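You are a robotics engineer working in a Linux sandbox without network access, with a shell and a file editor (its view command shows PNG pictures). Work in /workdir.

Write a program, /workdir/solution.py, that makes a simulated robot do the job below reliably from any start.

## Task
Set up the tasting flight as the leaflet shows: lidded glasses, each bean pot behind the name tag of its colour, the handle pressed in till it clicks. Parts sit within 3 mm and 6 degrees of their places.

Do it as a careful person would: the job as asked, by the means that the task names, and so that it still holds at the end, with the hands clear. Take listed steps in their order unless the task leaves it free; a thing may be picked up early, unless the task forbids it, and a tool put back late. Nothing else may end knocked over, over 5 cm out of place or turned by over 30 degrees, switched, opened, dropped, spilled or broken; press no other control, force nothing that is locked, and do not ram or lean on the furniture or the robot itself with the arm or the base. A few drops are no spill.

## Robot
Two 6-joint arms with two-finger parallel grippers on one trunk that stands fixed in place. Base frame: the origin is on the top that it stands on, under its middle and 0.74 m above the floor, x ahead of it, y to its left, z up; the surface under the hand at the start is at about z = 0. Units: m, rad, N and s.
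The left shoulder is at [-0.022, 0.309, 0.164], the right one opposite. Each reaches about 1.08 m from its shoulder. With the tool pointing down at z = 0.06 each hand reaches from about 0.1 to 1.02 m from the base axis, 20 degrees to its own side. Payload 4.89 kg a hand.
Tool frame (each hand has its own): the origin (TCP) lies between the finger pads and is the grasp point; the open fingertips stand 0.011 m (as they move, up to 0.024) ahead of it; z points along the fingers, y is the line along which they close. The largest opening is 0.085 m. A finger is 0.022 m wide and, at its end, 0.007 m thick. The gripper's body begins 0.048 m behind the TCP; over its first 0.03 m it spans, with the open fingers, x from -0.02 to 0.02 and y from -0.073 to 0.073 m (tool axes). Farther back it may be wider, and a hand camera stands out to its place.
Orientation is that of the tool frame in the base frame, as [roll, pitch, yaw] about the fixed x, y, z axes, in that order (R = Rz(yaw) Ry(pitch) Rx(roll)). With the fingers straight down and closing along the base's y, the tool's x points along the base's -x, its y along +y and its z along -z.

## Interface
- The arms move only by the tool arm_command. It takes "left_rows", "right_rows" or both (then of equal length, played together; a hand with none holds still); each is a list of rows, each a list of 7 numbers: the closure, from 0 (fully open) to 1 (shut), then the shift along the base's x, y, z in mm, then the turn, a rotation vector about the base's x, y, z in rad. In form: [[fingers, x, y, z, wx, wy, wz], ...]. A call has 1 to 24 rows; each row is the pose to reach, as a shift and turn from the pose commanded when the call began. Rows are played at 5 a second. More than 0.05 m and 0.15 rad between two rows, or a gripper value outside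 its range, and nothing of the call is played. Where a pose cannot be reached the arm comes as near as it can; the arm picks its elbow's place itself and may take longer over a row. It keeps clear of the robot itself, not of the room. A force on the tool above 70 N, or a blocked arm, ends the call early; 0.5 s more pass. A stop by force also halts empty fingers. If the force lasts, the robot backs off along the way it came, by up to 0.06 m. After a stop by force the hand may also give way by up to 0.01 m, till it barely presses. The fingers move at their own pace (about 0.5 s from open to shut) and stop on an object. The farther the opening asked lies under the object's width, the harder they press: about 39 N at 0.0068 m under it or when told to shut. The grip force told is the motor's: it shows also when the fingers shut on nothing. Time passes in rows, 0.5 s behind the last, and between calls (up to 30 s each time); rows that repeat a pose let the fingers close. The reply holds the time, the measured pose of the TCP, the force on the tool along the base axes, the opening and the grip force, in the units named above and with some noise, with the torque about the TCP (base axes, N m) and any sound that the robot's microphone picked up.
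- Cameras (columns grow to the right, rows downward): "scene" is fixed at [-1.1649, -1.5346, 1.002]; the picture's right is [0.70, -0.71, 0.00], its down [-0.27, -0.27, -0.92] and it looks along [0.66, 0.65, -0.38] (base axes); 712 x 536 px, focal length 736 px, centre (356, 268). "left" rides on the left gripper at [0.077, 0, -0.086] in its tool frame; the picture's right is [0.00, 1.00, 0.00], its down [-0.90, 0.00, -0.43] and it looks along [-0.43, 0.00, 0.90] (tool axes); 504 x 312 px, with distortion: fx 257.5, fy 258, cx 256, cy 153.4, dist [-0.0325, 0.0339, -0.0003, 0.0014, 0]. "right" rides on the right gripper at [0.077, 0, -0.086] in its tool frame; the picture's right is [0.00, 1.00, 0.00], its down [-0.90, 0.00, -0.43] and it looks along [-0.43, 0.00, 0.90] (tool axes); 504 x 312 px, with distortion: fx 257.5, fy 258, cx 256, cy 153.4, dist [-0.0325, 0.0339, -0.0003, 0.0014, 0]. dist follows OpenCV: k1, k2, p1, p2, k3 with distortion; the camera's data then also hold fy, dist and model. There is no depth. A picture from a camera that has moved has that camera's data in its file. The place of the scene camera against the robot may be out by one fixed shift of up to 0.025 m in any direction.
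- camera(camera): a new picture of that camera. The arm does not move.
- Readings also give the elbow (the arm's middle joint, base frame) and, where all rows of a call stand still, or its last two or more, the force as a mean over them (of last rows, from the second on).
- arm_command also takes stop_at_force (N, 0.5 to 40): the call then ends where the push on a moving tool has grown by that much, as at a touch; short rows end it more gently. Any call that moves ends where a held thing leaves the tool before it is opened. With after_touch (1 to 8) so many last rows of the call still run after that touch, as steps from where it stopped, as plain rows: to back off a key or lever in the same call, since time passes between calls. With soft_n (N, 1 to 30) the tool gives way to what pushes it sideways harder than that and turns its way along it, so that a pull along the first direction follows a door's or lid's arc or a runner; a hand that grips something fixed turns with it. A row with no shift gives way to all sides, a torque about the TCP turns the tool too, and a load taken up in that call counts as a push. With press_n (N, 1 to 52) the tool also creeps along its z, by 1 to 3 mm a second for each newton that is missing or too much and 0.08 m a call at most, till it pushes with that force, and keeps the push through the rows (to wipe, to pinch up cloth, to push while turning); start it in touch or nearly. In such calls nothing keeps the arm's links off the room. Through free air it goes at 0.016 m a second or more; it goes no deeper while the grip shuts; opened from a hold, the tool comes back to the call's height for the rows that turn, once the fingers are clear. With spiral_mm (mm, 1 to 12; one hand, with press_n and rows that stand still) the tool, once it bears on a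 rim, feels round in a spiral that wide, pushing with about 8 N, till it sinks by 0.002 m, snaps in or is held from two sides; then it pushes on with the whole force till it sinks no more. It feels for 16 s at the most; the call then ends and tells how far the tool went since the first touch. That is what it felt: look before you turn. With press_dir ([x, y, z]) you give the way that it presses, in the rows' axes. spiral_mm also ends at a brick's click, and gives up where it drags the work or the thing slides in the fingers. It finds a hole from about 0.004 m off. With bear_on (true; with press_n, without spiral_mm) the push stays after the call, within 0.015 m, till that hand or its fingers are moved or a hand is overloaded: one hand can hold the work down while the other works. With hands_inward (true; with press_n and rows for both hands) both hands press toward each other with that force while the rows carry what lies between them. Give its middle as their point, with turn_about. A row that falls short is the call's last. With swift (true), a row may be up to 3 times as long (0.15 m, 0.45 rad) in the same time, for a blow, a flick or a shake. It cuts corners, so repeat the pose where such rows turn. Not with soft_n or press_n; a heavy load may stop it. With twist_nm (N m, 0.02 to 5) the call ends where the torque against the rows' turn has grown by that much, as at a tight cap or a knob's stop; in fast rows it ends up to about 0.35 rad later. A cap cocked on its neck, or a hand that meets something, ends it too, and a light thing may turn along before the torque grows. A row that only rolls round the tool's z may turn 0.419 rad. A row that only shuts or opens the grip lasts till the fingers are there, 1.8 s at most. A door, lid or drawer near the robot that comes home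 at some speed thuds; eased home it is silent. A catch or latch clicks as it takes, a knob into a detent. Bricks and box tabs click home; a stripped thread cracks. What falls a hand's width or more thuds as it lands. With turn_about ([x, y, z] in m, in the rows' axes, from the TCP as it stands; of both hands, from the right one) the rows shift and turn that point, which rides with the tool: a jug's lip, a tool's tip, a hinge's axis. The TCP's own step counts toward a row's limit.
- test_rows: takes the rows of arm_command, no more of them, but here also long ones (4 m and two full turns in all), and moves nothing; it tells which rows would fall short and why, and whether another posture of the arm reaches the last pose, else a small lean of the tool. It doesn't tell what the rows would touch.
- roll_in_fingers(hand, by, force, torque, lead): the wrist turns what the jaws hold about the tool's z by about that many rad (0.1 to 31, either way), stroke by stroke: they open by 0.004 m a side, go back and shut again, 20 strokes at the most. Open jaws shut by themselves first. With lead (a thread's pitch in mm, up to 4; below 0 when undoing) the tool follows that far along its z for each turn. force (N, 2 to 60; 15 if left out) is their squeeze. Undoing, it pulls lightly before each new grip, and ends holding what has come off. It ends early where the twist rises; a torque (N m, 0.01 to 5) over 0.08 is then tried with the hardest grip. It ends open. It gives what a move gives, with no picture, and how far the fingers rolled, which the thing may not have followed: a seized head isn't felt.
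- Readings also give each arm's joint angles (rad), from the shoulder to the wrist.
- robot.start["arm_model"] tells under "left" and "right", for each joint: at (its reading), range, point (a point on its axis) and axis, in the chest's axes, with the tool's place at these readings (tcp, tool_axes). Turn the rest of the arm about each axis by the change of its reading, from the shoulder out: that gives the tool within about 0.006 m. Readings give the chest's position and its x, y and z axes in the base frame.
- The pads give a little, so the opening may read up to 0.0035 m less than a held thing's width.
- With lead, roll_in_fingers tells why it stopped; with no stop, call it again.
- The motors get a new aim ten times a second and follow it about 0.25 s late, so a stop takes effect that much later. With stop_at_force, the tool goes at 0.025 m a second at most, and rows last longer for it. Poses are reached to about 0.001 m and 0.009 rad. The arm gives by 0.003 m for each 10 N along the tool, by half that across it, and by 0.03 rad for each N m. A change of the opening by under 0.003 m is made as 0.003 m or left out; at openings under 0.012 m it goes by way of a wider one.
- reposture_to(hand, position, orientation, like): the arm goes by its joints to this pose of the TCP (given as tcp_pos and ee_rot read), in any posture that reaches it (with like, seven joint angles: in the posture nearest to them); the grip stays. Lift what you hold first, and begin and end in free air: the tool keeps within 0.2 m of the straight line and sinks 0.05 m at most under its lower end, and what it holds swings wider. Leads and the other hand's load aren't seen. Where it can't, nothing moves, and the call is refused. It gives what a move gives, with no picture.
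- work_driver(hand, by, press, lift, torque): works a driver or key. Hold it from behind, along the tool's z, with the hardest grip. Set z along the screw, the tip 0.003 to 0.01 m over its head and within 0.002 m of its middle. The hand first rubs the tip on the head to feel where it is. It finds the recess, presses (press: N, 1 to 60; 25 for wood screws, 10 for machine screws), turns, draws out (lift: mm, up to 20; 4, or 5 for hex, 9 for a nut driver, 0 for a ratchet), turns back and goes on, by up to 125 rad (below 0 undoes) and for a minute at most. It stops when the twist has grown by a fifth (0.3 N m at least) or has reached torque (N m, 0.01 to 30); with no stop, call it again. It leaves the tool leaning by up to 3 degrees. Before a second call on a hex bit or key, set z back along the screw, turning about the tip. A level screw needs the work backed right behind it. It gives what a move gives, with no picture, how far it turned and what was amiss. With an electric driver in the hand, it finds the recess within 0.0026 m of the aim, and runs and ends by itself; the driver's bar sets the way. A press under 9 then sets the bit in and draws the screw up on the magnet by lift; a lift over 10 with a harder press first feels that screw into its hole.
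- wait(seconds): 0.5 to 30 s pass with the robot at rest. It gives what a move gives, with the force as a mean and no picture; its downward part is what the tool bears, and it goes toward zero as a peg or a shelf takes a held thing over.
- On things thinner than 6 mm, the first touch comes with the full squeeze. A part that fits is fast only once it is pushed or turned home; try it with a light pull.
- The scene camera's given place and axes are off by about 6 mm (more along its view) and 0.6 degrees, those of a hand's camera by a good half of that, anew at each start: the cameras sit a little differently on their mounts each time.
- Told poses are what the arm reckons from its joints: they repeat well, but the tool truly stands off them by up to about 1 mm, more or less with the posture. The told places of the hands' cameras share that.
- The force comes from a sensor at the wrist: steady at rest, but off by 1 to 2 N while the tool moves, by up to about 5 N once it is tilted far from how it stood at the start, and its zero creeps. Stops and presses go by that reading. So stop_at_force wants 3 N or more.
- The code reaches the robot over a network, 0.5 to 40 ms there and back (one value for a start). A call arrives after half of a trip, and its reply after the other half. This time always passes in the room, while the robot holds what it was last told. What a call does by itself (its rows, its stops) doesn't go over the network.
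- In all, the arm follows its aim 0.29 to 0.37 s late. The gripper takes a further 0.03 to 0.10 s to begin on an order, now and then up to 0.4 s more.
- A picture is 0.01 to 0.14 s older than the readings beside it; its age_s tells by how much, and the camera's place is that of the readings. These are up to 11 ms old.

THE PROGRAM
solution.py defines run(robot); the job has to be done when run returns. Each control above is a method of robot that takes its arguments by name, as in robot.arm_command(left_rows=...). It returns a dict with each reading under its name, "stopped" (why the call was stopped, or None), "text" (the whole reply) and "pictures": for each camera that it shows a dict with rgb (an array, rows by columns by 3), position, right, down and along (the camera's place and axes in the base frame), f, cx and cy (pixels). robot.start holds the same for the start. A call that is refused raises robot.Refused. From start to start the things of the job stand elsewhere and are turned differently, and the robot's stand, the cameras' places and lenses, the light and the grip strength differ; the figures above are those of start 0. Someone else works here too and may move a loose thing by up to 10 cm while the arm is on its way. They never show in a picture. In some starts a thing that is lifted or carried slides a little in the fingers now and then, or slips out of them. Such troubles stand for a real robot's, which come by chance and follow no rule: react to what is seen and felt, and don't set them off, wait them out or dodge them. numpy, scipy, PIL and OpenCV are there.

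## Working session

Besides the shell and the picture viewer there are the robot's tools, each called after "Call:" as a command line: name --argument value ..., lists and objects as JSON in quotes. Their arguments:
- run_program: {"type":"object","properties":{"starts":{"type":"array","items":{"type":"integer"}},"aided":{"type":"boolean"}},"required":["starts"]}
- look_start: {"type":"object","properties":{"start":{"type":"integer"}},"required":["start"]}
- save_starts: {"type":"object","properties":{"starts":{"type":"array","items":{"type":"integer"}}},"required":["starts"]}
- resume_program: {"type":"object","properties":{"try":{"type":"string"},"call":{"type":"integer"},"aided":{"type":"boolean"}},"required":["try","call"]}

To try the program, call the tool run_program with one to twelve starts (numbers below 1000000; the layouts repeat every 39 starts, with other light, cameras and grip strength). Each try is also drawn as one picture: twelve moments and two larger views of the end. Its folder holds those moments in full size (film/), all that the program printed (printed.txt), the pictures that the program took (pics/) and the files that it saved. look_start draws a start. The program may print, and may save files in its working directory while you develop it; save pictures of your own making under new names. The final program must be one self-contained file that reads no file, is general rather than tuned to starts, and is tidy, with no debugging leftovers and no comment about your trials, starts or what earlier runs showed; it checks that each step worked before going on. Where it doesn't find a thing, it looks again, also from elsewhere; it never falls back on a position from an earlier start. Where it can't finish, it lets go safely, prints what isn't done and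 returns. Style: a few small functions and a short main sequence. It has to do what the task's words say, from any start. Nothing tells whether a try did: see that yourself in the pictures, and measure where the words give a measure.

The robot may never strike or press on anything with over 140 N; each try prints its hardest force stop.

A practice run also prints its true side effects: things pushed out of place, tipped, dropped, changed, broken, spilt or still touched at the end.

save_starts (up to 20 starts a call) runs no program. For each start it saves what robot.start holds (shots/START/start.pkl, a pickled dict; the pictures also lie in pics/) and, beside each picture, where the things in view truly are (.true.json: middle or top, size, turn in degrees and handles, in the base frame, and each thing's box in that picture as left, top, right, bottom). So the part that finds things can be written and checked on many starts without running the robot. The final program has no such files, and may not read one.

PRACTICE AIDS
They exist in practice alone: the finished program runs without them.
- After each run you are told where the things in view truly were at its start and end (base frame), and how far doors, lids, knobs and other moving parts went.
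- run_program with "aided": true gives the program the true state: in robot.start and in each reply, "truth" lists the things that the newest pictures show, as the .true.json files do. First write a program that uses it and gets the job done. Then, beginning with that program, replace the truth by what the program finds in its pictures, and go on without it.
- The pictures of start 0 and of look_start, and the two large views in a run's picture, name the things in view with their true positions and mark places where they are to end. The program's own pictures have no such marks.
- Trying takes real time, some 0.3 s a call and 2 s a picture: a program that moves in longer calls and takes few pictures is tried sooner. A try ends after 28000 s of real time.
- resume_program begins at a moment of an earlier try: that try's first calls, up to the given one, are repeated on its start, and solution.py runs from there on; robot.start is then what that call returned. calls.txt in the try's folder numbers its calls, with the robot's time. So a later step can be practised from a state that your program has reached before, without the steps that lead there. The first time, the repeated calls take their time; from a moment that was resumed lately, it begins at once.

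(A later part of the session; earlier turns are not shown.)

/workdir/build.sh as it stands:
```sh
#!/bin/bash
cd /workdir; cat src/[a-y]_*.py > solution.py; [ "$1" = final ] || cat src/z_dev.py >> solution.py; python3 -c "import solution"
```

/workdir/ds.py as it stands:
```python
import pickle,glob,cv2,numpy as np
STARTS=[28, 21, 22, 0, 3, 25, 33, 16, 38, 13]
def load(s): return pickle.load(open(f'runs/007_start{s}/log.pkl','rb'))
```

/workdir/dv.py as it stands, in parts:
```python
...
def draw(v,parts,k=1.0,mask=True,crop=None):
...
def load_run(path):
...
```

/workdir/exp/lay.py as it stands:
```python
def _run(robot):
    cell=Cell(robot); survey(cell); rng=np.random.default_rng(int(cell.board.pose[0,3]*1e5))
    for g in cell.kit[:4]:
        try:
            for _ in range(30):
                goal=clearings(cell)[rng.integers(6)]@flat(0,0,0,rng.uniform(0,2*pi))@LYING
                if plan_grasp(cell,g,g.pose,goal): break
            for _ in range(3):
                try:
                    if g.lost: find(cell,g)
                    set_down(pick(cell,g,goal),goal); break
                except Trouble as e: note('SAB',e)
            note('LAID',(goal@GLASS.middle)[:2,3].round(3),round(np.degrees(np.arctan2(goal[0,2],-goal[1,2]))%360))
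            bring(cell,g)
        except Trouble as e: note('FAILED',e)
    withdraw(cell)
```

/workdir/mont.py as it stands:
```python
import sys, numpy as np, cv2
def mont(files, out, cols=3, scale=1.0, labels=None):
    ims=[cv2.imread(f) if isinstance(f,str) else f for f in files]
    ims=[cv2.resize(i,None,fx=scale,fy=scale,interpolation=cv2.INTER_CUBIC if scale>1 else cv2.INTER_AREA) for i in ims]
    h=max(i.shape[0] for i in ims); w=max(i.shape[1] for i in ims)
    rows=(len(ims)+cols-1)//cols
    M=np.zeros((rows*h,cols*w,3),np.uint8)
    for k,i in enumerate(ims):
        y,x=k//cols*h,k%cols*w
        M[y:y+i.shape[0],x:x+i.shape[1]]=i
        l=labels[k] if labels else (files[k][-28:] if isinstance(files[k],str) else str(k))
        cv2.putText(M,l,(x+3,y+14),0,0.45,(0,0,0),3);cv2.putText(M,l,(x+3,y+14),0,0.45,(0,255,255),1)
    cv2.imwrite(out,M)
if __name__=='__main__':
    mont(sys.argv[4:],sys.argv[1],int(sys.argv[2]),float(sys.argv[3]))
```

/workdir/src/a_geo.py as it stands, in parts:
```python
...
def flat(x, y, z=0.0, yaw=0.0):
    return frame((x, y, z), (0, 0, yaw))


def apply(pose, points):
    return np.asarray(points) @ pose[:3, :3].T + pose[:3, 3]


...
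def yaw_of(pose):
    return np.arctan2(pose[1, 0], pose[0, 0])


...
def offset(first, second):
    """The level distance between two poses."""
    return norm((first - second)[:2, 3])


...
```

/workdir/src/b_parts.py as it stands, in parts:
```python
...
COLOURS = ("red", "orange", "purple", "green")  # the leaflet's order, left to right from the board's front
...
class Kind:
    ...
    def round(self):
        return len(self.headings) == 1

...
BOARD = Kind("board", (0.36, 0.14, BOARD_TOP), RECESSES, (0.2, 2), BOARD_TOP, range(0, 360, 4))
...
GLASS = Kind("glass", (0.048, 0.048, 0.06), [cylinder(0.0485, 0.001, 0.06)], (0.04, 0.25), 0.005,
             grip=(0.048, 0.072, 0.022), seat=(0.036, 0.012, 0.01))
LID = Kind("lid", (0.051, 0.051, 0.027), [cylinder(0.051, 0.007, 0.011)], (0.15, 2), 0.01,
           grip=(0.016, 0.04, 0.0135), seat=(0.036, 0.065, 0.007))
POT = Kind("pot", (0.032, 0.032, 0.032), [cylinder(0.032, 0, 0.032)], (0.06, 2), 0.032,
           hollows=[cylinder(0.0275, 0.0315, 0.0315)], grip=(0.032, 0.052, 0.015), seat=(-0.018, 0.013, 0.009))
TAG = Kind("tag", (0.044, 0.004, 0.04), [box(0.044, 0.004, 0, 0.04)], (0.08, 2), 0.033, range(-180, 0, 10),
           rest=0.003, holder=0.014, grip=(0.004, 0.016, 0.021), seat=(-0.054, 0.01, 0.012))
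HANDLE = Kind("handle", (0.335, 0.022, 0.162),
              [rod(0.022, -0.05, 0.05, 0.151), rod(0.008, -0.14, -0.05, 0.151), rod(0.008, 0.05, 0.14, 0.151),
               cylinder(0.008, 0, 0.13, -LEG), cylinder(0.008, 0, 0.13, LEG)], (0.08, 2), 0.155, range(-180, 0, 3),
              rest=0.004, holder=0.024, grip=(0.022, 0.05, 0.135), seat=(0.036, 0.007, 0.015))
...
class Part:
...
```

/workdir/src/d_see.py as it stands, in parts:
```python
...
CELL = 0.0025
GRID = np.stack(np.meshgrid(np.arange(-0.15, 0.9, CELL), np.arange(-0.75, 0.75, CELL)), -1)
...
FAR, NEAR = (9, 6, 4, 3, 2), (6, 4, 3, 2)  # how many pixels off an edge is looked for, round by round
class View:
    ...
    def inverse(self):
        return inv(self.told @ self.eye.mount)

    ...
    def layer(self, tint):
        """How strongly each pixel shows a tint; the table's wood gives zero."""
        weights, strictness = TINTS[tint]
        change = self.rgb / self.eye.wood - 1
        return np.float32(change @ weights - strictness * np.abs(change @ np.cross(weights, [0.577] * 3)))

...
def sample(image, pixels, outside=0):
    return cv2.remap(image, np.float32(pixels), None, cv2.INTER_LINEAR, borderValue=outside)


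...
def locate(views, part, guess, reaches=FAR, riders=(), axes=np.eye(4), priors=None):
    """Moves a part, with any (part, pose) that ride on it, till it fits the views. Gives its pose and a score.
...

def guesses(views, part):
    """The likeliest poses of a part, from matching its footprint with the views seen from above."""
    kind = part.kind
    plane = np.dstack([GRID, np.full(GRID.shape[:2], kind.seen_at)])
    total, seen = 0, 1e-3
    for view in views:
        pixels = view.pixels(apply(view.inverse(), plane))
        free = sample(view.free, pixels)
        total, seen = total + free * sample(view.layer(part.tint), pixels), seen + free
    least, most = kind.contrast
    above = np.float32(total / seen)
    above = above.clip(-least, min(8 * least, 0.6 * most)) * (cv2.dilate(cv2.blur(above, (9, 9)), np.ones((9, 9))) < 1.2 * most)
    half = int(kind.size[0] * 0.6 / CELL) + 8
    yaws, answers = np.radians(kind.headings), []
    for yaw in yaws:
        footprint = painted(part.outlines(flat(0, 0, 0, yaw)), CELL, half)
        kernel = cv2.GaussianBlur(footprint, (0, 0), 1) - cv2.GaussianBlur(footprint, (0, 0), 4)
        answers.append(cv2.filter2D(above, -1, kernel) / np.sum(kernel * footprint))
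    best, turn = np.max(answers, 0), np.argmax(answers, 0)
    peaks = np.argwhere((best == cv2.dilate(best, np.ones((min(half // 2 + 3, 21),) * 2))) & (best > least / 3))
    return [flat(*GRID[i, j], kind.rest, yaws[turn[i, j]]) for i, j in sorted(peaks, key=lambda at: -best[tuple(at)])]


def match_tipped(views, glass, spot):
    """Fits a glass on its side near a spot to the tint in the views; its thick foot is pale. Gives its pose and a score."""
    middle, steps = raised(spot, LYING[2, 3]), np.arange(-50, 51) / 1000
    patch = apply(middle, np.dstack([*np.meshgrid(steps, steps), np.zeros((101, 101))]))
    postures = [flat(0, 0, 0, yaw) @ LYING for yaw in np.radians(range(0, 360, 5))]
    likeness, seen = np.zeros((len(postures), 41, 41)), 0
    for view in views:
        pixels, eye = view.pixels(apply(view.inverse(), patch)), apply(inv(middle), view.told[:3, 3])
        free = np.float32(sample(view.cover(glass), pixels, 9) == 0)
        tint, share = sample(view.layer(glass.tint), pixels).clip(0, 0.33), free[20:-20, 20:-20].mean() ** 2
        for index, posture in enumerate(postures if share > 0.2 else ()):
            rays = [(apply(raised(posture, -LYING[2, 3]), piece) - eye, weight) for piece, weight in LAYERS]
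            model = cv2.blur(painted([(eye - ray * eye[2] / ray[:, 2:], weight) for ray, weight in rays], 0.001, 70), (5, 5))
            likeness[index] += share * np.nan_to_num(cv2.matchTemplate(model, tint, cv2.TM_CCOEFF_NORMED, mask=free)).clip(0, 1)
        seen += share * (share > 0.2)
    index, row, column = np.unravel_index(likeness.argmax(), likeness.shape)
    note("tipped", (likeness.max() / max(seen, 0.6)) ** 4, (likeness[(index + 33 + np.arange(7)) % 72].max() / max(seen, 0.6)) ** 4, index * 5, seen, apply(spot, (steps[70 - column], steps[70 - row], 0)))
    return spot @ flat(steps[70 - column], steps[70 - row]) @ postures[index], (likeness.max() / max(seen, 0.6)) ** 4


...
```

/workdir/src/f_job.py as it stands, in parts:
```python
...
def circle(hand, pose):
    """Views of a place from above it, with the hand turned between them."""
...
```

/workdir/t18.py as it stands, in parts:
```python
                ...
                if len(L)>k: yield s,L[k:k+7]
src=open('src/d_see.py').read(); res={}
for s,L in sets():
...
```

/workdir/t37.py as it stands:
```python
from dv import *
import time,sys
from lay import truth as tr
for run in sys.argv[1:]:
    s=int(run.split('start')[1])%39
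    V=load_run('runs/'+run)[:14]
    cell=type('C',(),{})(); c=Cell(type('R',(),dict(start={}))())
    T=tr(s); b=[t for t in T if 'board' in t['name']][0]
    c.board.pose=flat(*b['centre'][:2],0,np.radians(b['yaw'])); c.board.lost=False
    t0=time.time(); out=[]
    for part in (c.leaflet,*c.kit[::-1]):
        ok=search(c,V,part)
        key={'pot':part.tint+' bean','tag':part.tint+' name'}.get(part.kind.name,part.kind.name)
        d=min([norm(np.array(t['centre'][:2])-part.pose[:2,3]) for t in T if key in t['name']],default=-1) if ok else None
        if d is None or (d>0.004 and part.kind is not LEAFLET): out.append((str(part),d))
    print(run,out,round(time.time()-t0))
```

```bash
cd /workdir && cat > t38.py <<'E'
from dv import *
for run,c in (('017_start27',(0.205,0.427,0.03)),('017_start30',(0.236,0.474,0.03))):
    V=load_run('runs/'+run)[:14]; part=Part(GLASS,'clear'); true=flat(*c[:2])
    G=guesses(V,part)
    for i,g in enumerate(G):
        if offset(g,true)<.06:
            p,s=locate(V,part,g); p2,s2=locate(V,part,g,(14,*FAR)); print(i,g[:2,3]-true[:2,3],s,offset(p,true),s2,offset(p2,true))
    plane = np.dstack([GRID, np.full(GRID.shape[:2], GLASS.seen_at)])
    total, seen = 0, 1e-3
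    for view in V:
        pixels = view.pixels(apply(view.inverse(), plane)); free = sample(view.free, pixels)
        total, seen = total + free * sample(view.layer(part.tint), pixels), seen + free
    im=cv2.cvtColor(np.uint8((128+total/seen*700).clip(0,255)),cv2.COLOR_GRAY2BGR)
    cv2.circle(im,(int((c[0]+.15)/CELL),int((c[1]+.75)/CELL)),14,(0,0,255),1)
    cv2.imwrite(f'/tmp/{run}.png',im)
cv2.imwrite('v/a.png',np.hstack([cv2.imread(f'/tmp/017_start{s}.png') for s in (27,30)]))
E
python3 t38.py; cat /tmp/fake.txt | cut -c1-170
```

```text
23 [-0.0125  0.048 ] 0.2123205295004909 0.045059186158292935 0.2751700032301796 0.04475516318794891
33 [-0.005 -0.027] 0.34736927653341276 0.024255915462236828 0.3310489196613383 0.02584879094737371
33 [0.0015 0.001 ] 0.6661550942043751 0.0010796275980273727 0.6614929427983516 0.001312547780978875
```

View /workdir/v/a.png

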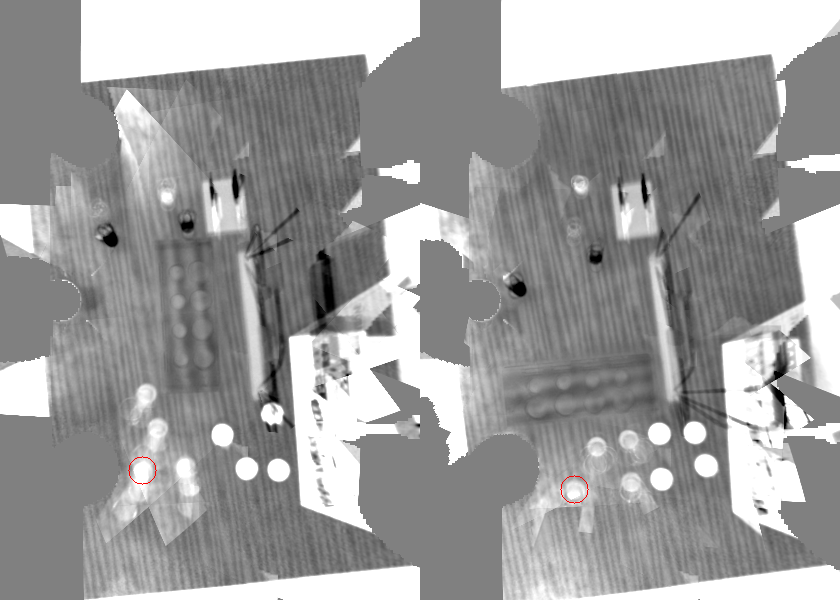

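```bash
cd /workdir && cat /tmp/fake.txt | cut -c1-170; ls runs/*/log.pkl; cat > t39.py <<'E'
from dv import *
import dv,sys,inspect as I
from lay import truth as tr
src=open('src/d_see.py').read(); g=src[src.index('def guesses'):src.index('def match_tipped')]
variants={}
for p in (0,4,8):
    ns=dict(vars(dv)); exec(g.replace("free = sample(view.free, pixels)",f"free = sample(view.free, pixels) * (0.5 / norm(plane - view.told[:3, 3], axis=2)) ** {p}"),ns); variants[p]=ns['guesses']
for run in sys.argv[1:]:
    s=int(run.split('start')[1])%39
    try: V=load_run('runs/'+run)[:14]
    except Exception as e: print(run,'ERR',e); continue
    T=tr(s); out=[]
    for p,G in variants.items():
        r=[]
        for part,key in ((Part(GLASS,'clear'),'glass'),(Part(LID,'white'),'lid'),(Part(HANDLE,'brass'),'handle'),(Part(BOARD,'dark'),'board'),*[(Part(POT,c),c+' bean') for c in COLOURS],*[(Part(TAG,c),c+' name') for c in COLOURS]):
            gs=G(V,part)
            for t in T:
                if key in t['name']: r.append(next((i for i,x in enumerate(gs) if norm(x[:2,3]-t['centre'][:2])<.012),-1))
        out.append(f"{p}: "+' '.join(map(str,r)))
    print(run,' | '.join(out),flush=True)
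E
python3 t39.py $(ls runs/01[07]*/log.pkl | cut -d/ -f2)
```

```text
runs/004_start1/log.pkl
runs/005_start0/log.pkl
runs/007_start0/log.pkl
runs/007_start13/log.pkl
runs/007_start16/log.pkl
runs/007_start21/log.pkl
runs/007_start22/log.pkl
runs/007_start25/log.pkl
runs/007_start28/log.pkl
runs/007_start3/log.pkl
runs/007_start33/log.pkl
runs/007_start38/log.pkl
runs/008_start0/log.pkl
runs/008_start13/log.pkl
runs/008_start16/log.pkl
runs/008_start28/log.pkl
runs/010_start12/log.pkl
runs/010_start2/log.pkl
runs/010_start5/log.pkl
runs/010_start6/log.pkl
runs/010_start8/log.pkl
runs/010_start9/log.pkl
runs/015_start19/log.pkl
runs/016_start19/log.pkl
runs/017_start23/log.pkl
runs/017_start24/log.pkl
runs/017_start26/log.pkl
runs/017_start27/log.pkl
runs/017_start29/log.pkl
runs/017_start30/log.pkl
010_start12 0: 7 6 0 8 1 2 0 3 0 0 0 0 0 0 0 0 | 4: 2 6 0 8 1 2 0 3 0 0 0 0 0 0 0 0 | 8: 2 6 1 7 2 1 0 3 -1 0 0 0 0 0 0 0
010_start2 0: 2 5 0 3 1 0 2 4 0 0 0 0 0 0 0 0 | 4: 3 5 0 4 2 0 1 4 0 0 0 0 0 0 0 0 | 8: 3 4 0 5 2 0 1 4 0 0 0 0 0 0 0 0
010_start5 0: 17 -1 -1 -1 0 1 7 2 0 0 2 0 0 0 0 0 | 4: 15 -1 -1 -1 0 1 6 2 0 0 2 0 2 0 0 0 | 8: 17 -1 -1 -1 0 3 5 1 0 0 2 0 2 0 0 0
010_start6 0: 3 4 0 2 1 0 3 2 0 0 0 0 0 0 0 0 | 4: 3 4 0 1 0 1 3 2 0 0 0 0 0 0 0 0 | 8: 3 4 0 1 0 2 3 1 0 0 0 0 0 0 0 0
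010_start8 0: 2 14 0 3 0 3 1 2 0 0 0 0 0 0 0 0 | 4: 3 17 0 2 0 2 1 3 0 0 0 0 0 0 0 0 | 8: 2 18 0 1 0 1 2 3 0 0 0 0 0 0 0 0
010_start9 0: 0 -1 19 -1 0 -1 1 45 0 0 0 0 0 0 0 0 | 4: 0 -1 19 -1 0 -1 1 45 0 0 1 0 0 0 0 0 | 8: 0 -1 18 -1 0 -1 1 46 0 0 0 0 0 0 0 0
017_start23 0: 4 1 2 1 0 2 3 0 0 0 0 0 0 0 0 0 | 4: 3 1 2 1 0 2 3 0 0 0 0 0 0 0 0 0 | 8: 2 1 3 3 1 2 0 0 0 0 0 0 0 0 0 0
017_start24 0: 2 3 0 1 2 3 1 0 0 0 0 0 0 0 0 0 | 4: 3 2 0 1 2 3 1 0 0 0 0 0 0 0 0 0 | 8: 3 2 0 1 2 3 1 0 0 0 0 0 0 0 0 0
017_start26 0: 1 4 2 0 0 1 2 3 0 0 0 0 0 0 0 0 | 4: 1 4 2 0 0 1 2 3 0 0 0 0 0 0 0 0 | 8: 1 3 2 0 1 0 2 3 0 0 0 0 0 0 0 0
017_start27 0: 1 3 7 0 1 3 2 0 0 0 0 0 0 0 0 | 4: 0 3 5 0 1 3 2 0 0 0 1 0 0 0 0 | 8: 1 2 5 1 0 3 2 0 0 0 3 0 0 0 0
017_start29 0: 4 1 3 2 3 1 0 0 0 0 0 0 0 0 0 0 | 4: 5 1 3 2 3 1 0 0 0 0 0 0 0 0 0 0 | 8: 4 1 3 2 3 1 0 0 0 0 0 0 0 0 0 0
017_start30 0: 4 33 2 5 0 3 1 2 0 0 0 0 0 0 0 0 | 4: 2 16 0 4 1 3 0 2 0 0 0 0 0 0 0 0 | 8: 2 8 0 1 1 2 0 3 0 0 0 0 0 0 0 0
```

```bash
cd /workdir && head -c 1500 runs/010_start5/printed.txt; echo; head -c 1500 runs/010_start9/printed.txt; ls runs/010_start5; ps aux | grep fake.py | head -2; cat /tmp/fake.txt | cut -c1-170
```

```text
Traceback (most recent call last):
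  File "solution.py", line 932, in run
    try: _run(_Spy(robot))
         ~~~~^^^^^^^^^^^^^
  File "solution.py", line 901, in run
    survey(cell)
    ~~~~~~^^^^^^
  File "solution.py", line 692, in survey
    raise Trouble("the board was not seen clearly")
<run_path>.Trouble: the board was not seen clearly

left ['glass', 'glass', 'glass', 'glass', 'lid', 'lid', 'lid', 'lid', 'red pot', 'orange pot', 'purple pot', 'green pot', 'red tag', 'orange tag', 'purple tag', 'green tag', 'handle'] real 45 cpu 1 sim 33.6

Traceback (most recent call last):
  File "solution.py", line 932, in run
    try: _run(_Spy(robot))
         ~~~~^^^^^^^^^^^^^
  File "solution.py", line 901, in run
    survey(cell)
    ~~~~~~^^^^^^
  File "solution.py", line 692, in survey
    raise Trouble("the board was not seen clearly")
<run_path>.Trouble: the board was not seen clearly

left ['glass', 'glass', 'glass', 'glass', 'lid', 'lid', 'lid', 'lid', 'red pot', 'orange pot', 'purple pot', 'green pot', 'red tag', 'orange tag', 'purple tag', 'green tag', 'handle'] real 42 cpu 2 sim 31.3
calls.txt
film.png
log.pkl
notes.txt
printed.txt
solution.py
agent     1975  0.0  0.0   4320  2668 ?        S    22:17   0:00 grep fake.py
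0 l r r-0.15 r r r l l l l-0.15 r l r(14,4) r(23,4) r(23,4) - - 12.7 262
1 l+0.30 l+0.30 l l l l l l l l-0.15 l-0.15 l l(14,4) l(23,4) l(23,4) - - 11.3 201
2 r r-0.30(3,15) r l+0.15 l l l l l l+0.15 l+0.15 l r(14,4) r(23,4) r(23,4) - - 10.3 250
3 l r r r r r r r r r r r+0.30 r-0.30(15,3) r-0.15(24,3) r(23,4) - - 10.3 211
4 r r-0.30 l l l l l l l l-0.15 l-0.15 l r(14,4) r(23,4) r(23,4) - - 10.5 255
5 r l+0.30 l l l l l l l l-0.15 l-0.15 l r(14,4) r(22,4) r(23,4) - - 10.4 245
6 r r-0.30 l l+0.15 l l l l l l-0.15 r - r(14,4) r(23,4) r(14,4) r - 9.5 241
7 r r r r-0.15 r r l l l l-0.15 l-0.15 r r(14,4) r(23,4) r(23,4) - - 10.9 240
8 l l+0.15 l l l l l l l l l l r(14,4) r(22,4) r(23,4) - - 10.1 211
9 l-0.15 l+0.15 l l l l l l l l+0.15 r+0.15 r+0.15 r(14,4) r(23,4) r(23,4) - - 10.6 223
10 r r-0.15 l l+0.15 l l+0.15 l l l l-0.15 l-0.15 l r(14,4) r(23,4) r(23,4) - - 10.4 249
11 l r r r r r l - r r+0.15 r r+0.30 r(14,4) r(23,4) r(14,4) r(23,4) - 9.5 241
12 l-0.15 r-0.15 r r-0.15 r r r l r - r-0.15 - r(14,4) r r(14,4) r r 10.0 260
13 l l+0.15 - - l l l l r r+0.75 r+0.15 r+0.45 r(14,4) r(23,4) r(14,4) r(23,4) r 8.6 238
14 r r r r r l l l l - r+0.15 - r(14,4) r r(14,4) r r 9.3 263
15 l r r r r l l l r r-0.15 r-0.15 r r(14,4) r(23,4) r(23,4) - - 9.7 240
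16 l+0.15 l+0.75 l l l l l l l l-0.30 l-0.15 l l(14,4) l(23,4) l(23,4) - - 9.6 209
17 l r r r l l l l r r+0.15 r+0.15 - r(14,4) r(23,4) r(14,4) r - 9.0 254
18 l+0.15 l-0.45 l l l l l l l l l-0.15 l r(14,4) r(22,4) r(23,4) - - 10.0 227
19 r l l+0.30 - l l l l l l+0.15 l r r(14,4) r(23,4) r(14,4) r(23,4) - 9.5 256
20 r l+0.15 l l l l l l l r-0.30 r+0.15 r+0.15 r(14,4) r(23,4) r(23,4) - - 9.9 254
21 l r r r l l l l l l-0.15 r-0.15 r r(14,4) r(23,4) r(23,4) - - 10.2 234
22 l r-0.15 r l l l l l l l r - r(14,4) r+0.45(14,3) r-0.30(15,3) r - 9.5 239
23 l-0.45 l r - l l l l+0.15 l l-0.15 l-0.15 l r(14,4) r(22,4) r(14,4) r(23,4) - 9.9 265
24 r r r l l l l l l - r+0.15 r-0.45 r(14,4) r r(14,4) r(23,4) - 9.3 251
25 l+0.45 l+0.45 l+0.15 l+0.15 l l l l l+0.15 l+0.15 r-0.15 r+0.15 r(14,4) r(23,4) r(23,4) - - 10.1 196
26 l r r r r r l l l - r - r(14,4) r r(14,4) r r 9.1 258
27 l+0.15 l+0.15 l+0.15 - l l l l - l-0.15 - l r r(22,4) r r(23,4) r 7.9 212
28 l r-0.15 r l l l l l r r-0.15 r-0.15 r r(14,4) r(23,4) r(23,4) - - 10.4 250
29 l+0.15 l l - l l l l l l-0.15 l-0.15 l r(14,4) r(23,4) r(14,4) r(23,4) - 9.7 209
30 l+0.30 l+0.30 l l l-0.15 l l l r r-0.45 r-0.15 r r(14,4) r(23,4) r(23,4) - - 10.4 205
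31 r r l - l l l l l l-0.15 r - r(14,4) r(23,4) r(14,4) r r 8.8 251
32 r r-0.15 r r l-0.15 l l l l - r+0.15 - r(14,4) r r(14,4) r r 9.2 285
33 l l l l r r r l r r+0.30 r+0.15 r+0.75 r(14,4) r(22,4) r(23,4) - - 9.9 243
34 r r r r r r r l r - r r-0.45 r(14,4) r r(14,4) r(23,4) - 9.5 243
35 l-0.30 l+0.30 l+0.15 l+0.15 l l l l l l+0.15 l+0.15 l l(14,4) l(23,4) l(23,4) - - 10.5 210
36 l l-0.30 l l l l l l l l-0.15 l-0.15 l r(14,4) r(23,4) r(23,4) - - 10.1 219
37 l r r r r l l l r - r+0.30 r-0.60 r(14,4) r r(14,4) r(23,4) - 8.6 260
38 l l l l l l l l l l l r-0.15 r(14,4) r(23,4) r(23,4) - - 8.2 209
```

```bash
cd /workdir && python3 - <<'E'
s=open('src/d_see.py').read()
a="""        free = sample(view.free, pixels)
        total, seen = total + free * sample(view.layer(part.tint), pixels), seen + free
"""
b="""        weight = sample(view.free, pixels) / norm(plane - view.told[:3, 3], axis=2) ** 4
        total, seen = total + weight * sample(view.layer(part.tint), pixels), seen + weight
"""
assert a in s; open('src/d_see.py','w').write(s.replace(a,b))
E
python3 t38.py; python3 t37.py 017_start27 017_start30 017_start23 017_start24 010_start12 010_start2 010_start6 010_start8 008_start0 008_start13 008_start16 008_start28 007_start21 007_start22 007_start25 007_start3 007_start33 007_start38
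```

```text
9 [0.0025 0.0005] 0.6253643064810589 0.0003157493064264105 0.621213775031872 0.0002475402983792124
16 [ 0.0015 -0.0015] 0.6743018886271538 0.0011881048312533463 0.661904105539583 0.0012690856407221644
017_start27 [('glass', np.float64(0.10847749821020343))] 14
017_start30 [] 14
017_start23 [('glass', np.float64(0.12749730040208862))] 14
017_start24 [] 14
010_start12 [('handle', None)] 15
010_start2 [] 19
010_start6 [] 15
010_start8 [] 14
008_start0 [] 15
008_start13 [('glass', np.float64(0.13055535290648393)), ('glass', np.float64(0.11372918899440582))] 15
008_start16 [] 15
008_start28 [] 14Traceback (most recent call last):
  File "/workdir/t37.py", line 6, in <module>
    V=load_run('runs/'+run)[:14]
      ~~~~~~~~^^^^^^^^^^^^^
  File "/workdir/dv.py", line 41, in load_run
    D=pickle.load(open(path+'/log.pkl','rb')); L=D['log']; V=[]
                                                 ~^^^^^^^
TypeError: list indices must be integers or slices, not str
```

```bash
cd /workdir && grep -m3 "handle" runs/010_start12/notes.txt; cat > t40.py <<'E'
from dv import *
from lay import truth as tr
V=load_run('runs/010_start12')[:14]; T=tr(12); t=[t for t in T if 'handle' in t['name']][0]; print(t)
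part=Part(HANDLE,'brass')
for g in guesses(V,part)[:4]:
    p,s=locate(V,part,g); print(g[:2,3],np.degrees(yaw_of(g)),s,p[:2,3],np.degrees(yaw_of(p)))
true=flat(*t['centre'][:2],HANDLE.rest,np.radians(t['yaw'])); print(locate(V,part,true)[1],[round(locate([v],part,true)[1],2) for v in V])
print([v.hand for v in V])
part.pose=true
mont([draw(v,[part]) for v in V[:12]],'v/a.png',3,0.9)
E
python3 t40.py; grep -h "search handle" runs/01[3-7]*/notes.txt | cut -c1-60
```

```text
{'name': 'carry handle', 'centre': [0.385, 0.0, 0.085], 'size': [0.335, 0.022, 0.162], 'yaw': -77.0, 'tilt': 0, 'foot_top_z': [0.004, 0.166], 'box': [318, 191, 456, 322]}
[0.38  0.005] -75.0 0.480431629164822 [0.3845 0.0002] -76.95248782221498
[0.3625 0.0925] -78.0 0.12514089210148116 [0.3612 0.0934] -79.8338755233926
[0.3975 0.2325] -81.0 0.0 [0.3975 0.2325] -81.0
[0.375  0.3625] -81.0 0.01206837926484235 [0.3759 0.3562] -81.30731856075484
0.4808000609681989 [np.float64(0.46), np.float64(0.55), np.float64(0.78), np.float64(0.79), np.float64(0.8), np.float64(0.84), np.float64(0.78), np.float64(0.29), np.float64(0.21), np.float64(0.72), 0.0, np.float64(0.86), np.float64(0.72), np.float64(0.25)]
['right', 'right', 'right', 'right', 'right', 'right', 'right', 'left', 'left', 'left', 'left', 'left', 'left', 'left']
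[76 p14] search handle 0.786 [0.4446 0.1054 0.085 ] [(0.0), 
[74 p14] search handle 0.789 [ 0.4555 -0.004   0.085 ] [(0.0
[76 p14] search handle 0.805 [0.4242 0.0176 0.085 ] [(0.0), 
[74 p14] search handle 0.812 [0.4751 0.0605 0.085 ] [(0.02),
[74 p14] search handle 0.81 [0.4922 0.0284 0.085 ] [(0.01), 
[74 p14] search handle 0.848 [0.4573 0.0691 0.085 ] [(0.0), 
```

```bash
cd /workdir && head -c 600 runs/010_start12/notes.txt; head -c 700 runs/010_start12/printed.txt; python3 -c "
import pickle;print(pickle.load(open('runs/010_start12/log.pkl','rb'))['eyes'])"
```

```text
[33 p7] calibrated 0.837
[74 p14] calibrated 0.246
Traceback (most recent call last):
  File "solution.py", line 932, in run
    try: _run(_Spy(robot))
         ~~~~^^^^^^^^^^^^^
  File "solution.py", line 901, in run
    survey(cell)
    ~~~~~~^^^^^^
  File "solution.py", line 692, in survey
    raise Trouble("the board was not seen clearly")
<run_path>.Trouble: the board was not seen clearly

left ['glass', 'glass', 'glass', 'glass', 'lid', 'lid', 'lid', 'lid', 'red pot', 'orange pot', 'purple pot', 'green pot', 'red tag', 'orange tag', 'purple tag', 'green tag', 'handle'] real 97 cpu 3 sim 73.7
{'left': (array([[ 9.99853193e-01, -8.03719263e-04, -1.71156728e-02,
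         6.45998246e-03],
       [ 2.74764383e-04,  9.99522917e-01, -3.08846624e-02,
         1.19939122e-02],
       [ 1.71323298e-02,  3.08754256e-02,  9.99376401e-01,
        -3.08772683e-03],
       [ 0.00000000e+00,  0.00000000e+00,  0.00000000e+00,
         1.00000000e+00]]), array([142.755  , 122.26356,  92.12278], dtype=float32)), 'right': (array([[ 9.99992968e-01,  2.66579931e-03, -2.63777868e-03,
        -8.08664777e-04],
       [-2.65964000e-03,  9.99993735e-01,  2.33579768e-03,
        -3.10213135e-03],
       [ 2.64398893e-03, -2.32876571e-03,  9.99993793e-01,
        -5.21501345e-03],
       [ 0.00000000e+00,  0.00000000e+00,  0.00000000e+00,
         1.00000000e+00]]), array([146.89992, 128.70247,  95.94999], dtype=float32))}
```

```bash
cd /workdir && ./build.sh && wc -l solution.py && df -h /workdir | tail -1
```

```text
1176 solution.py
/dev/vda        252G  2.1G   80G   3% /
```

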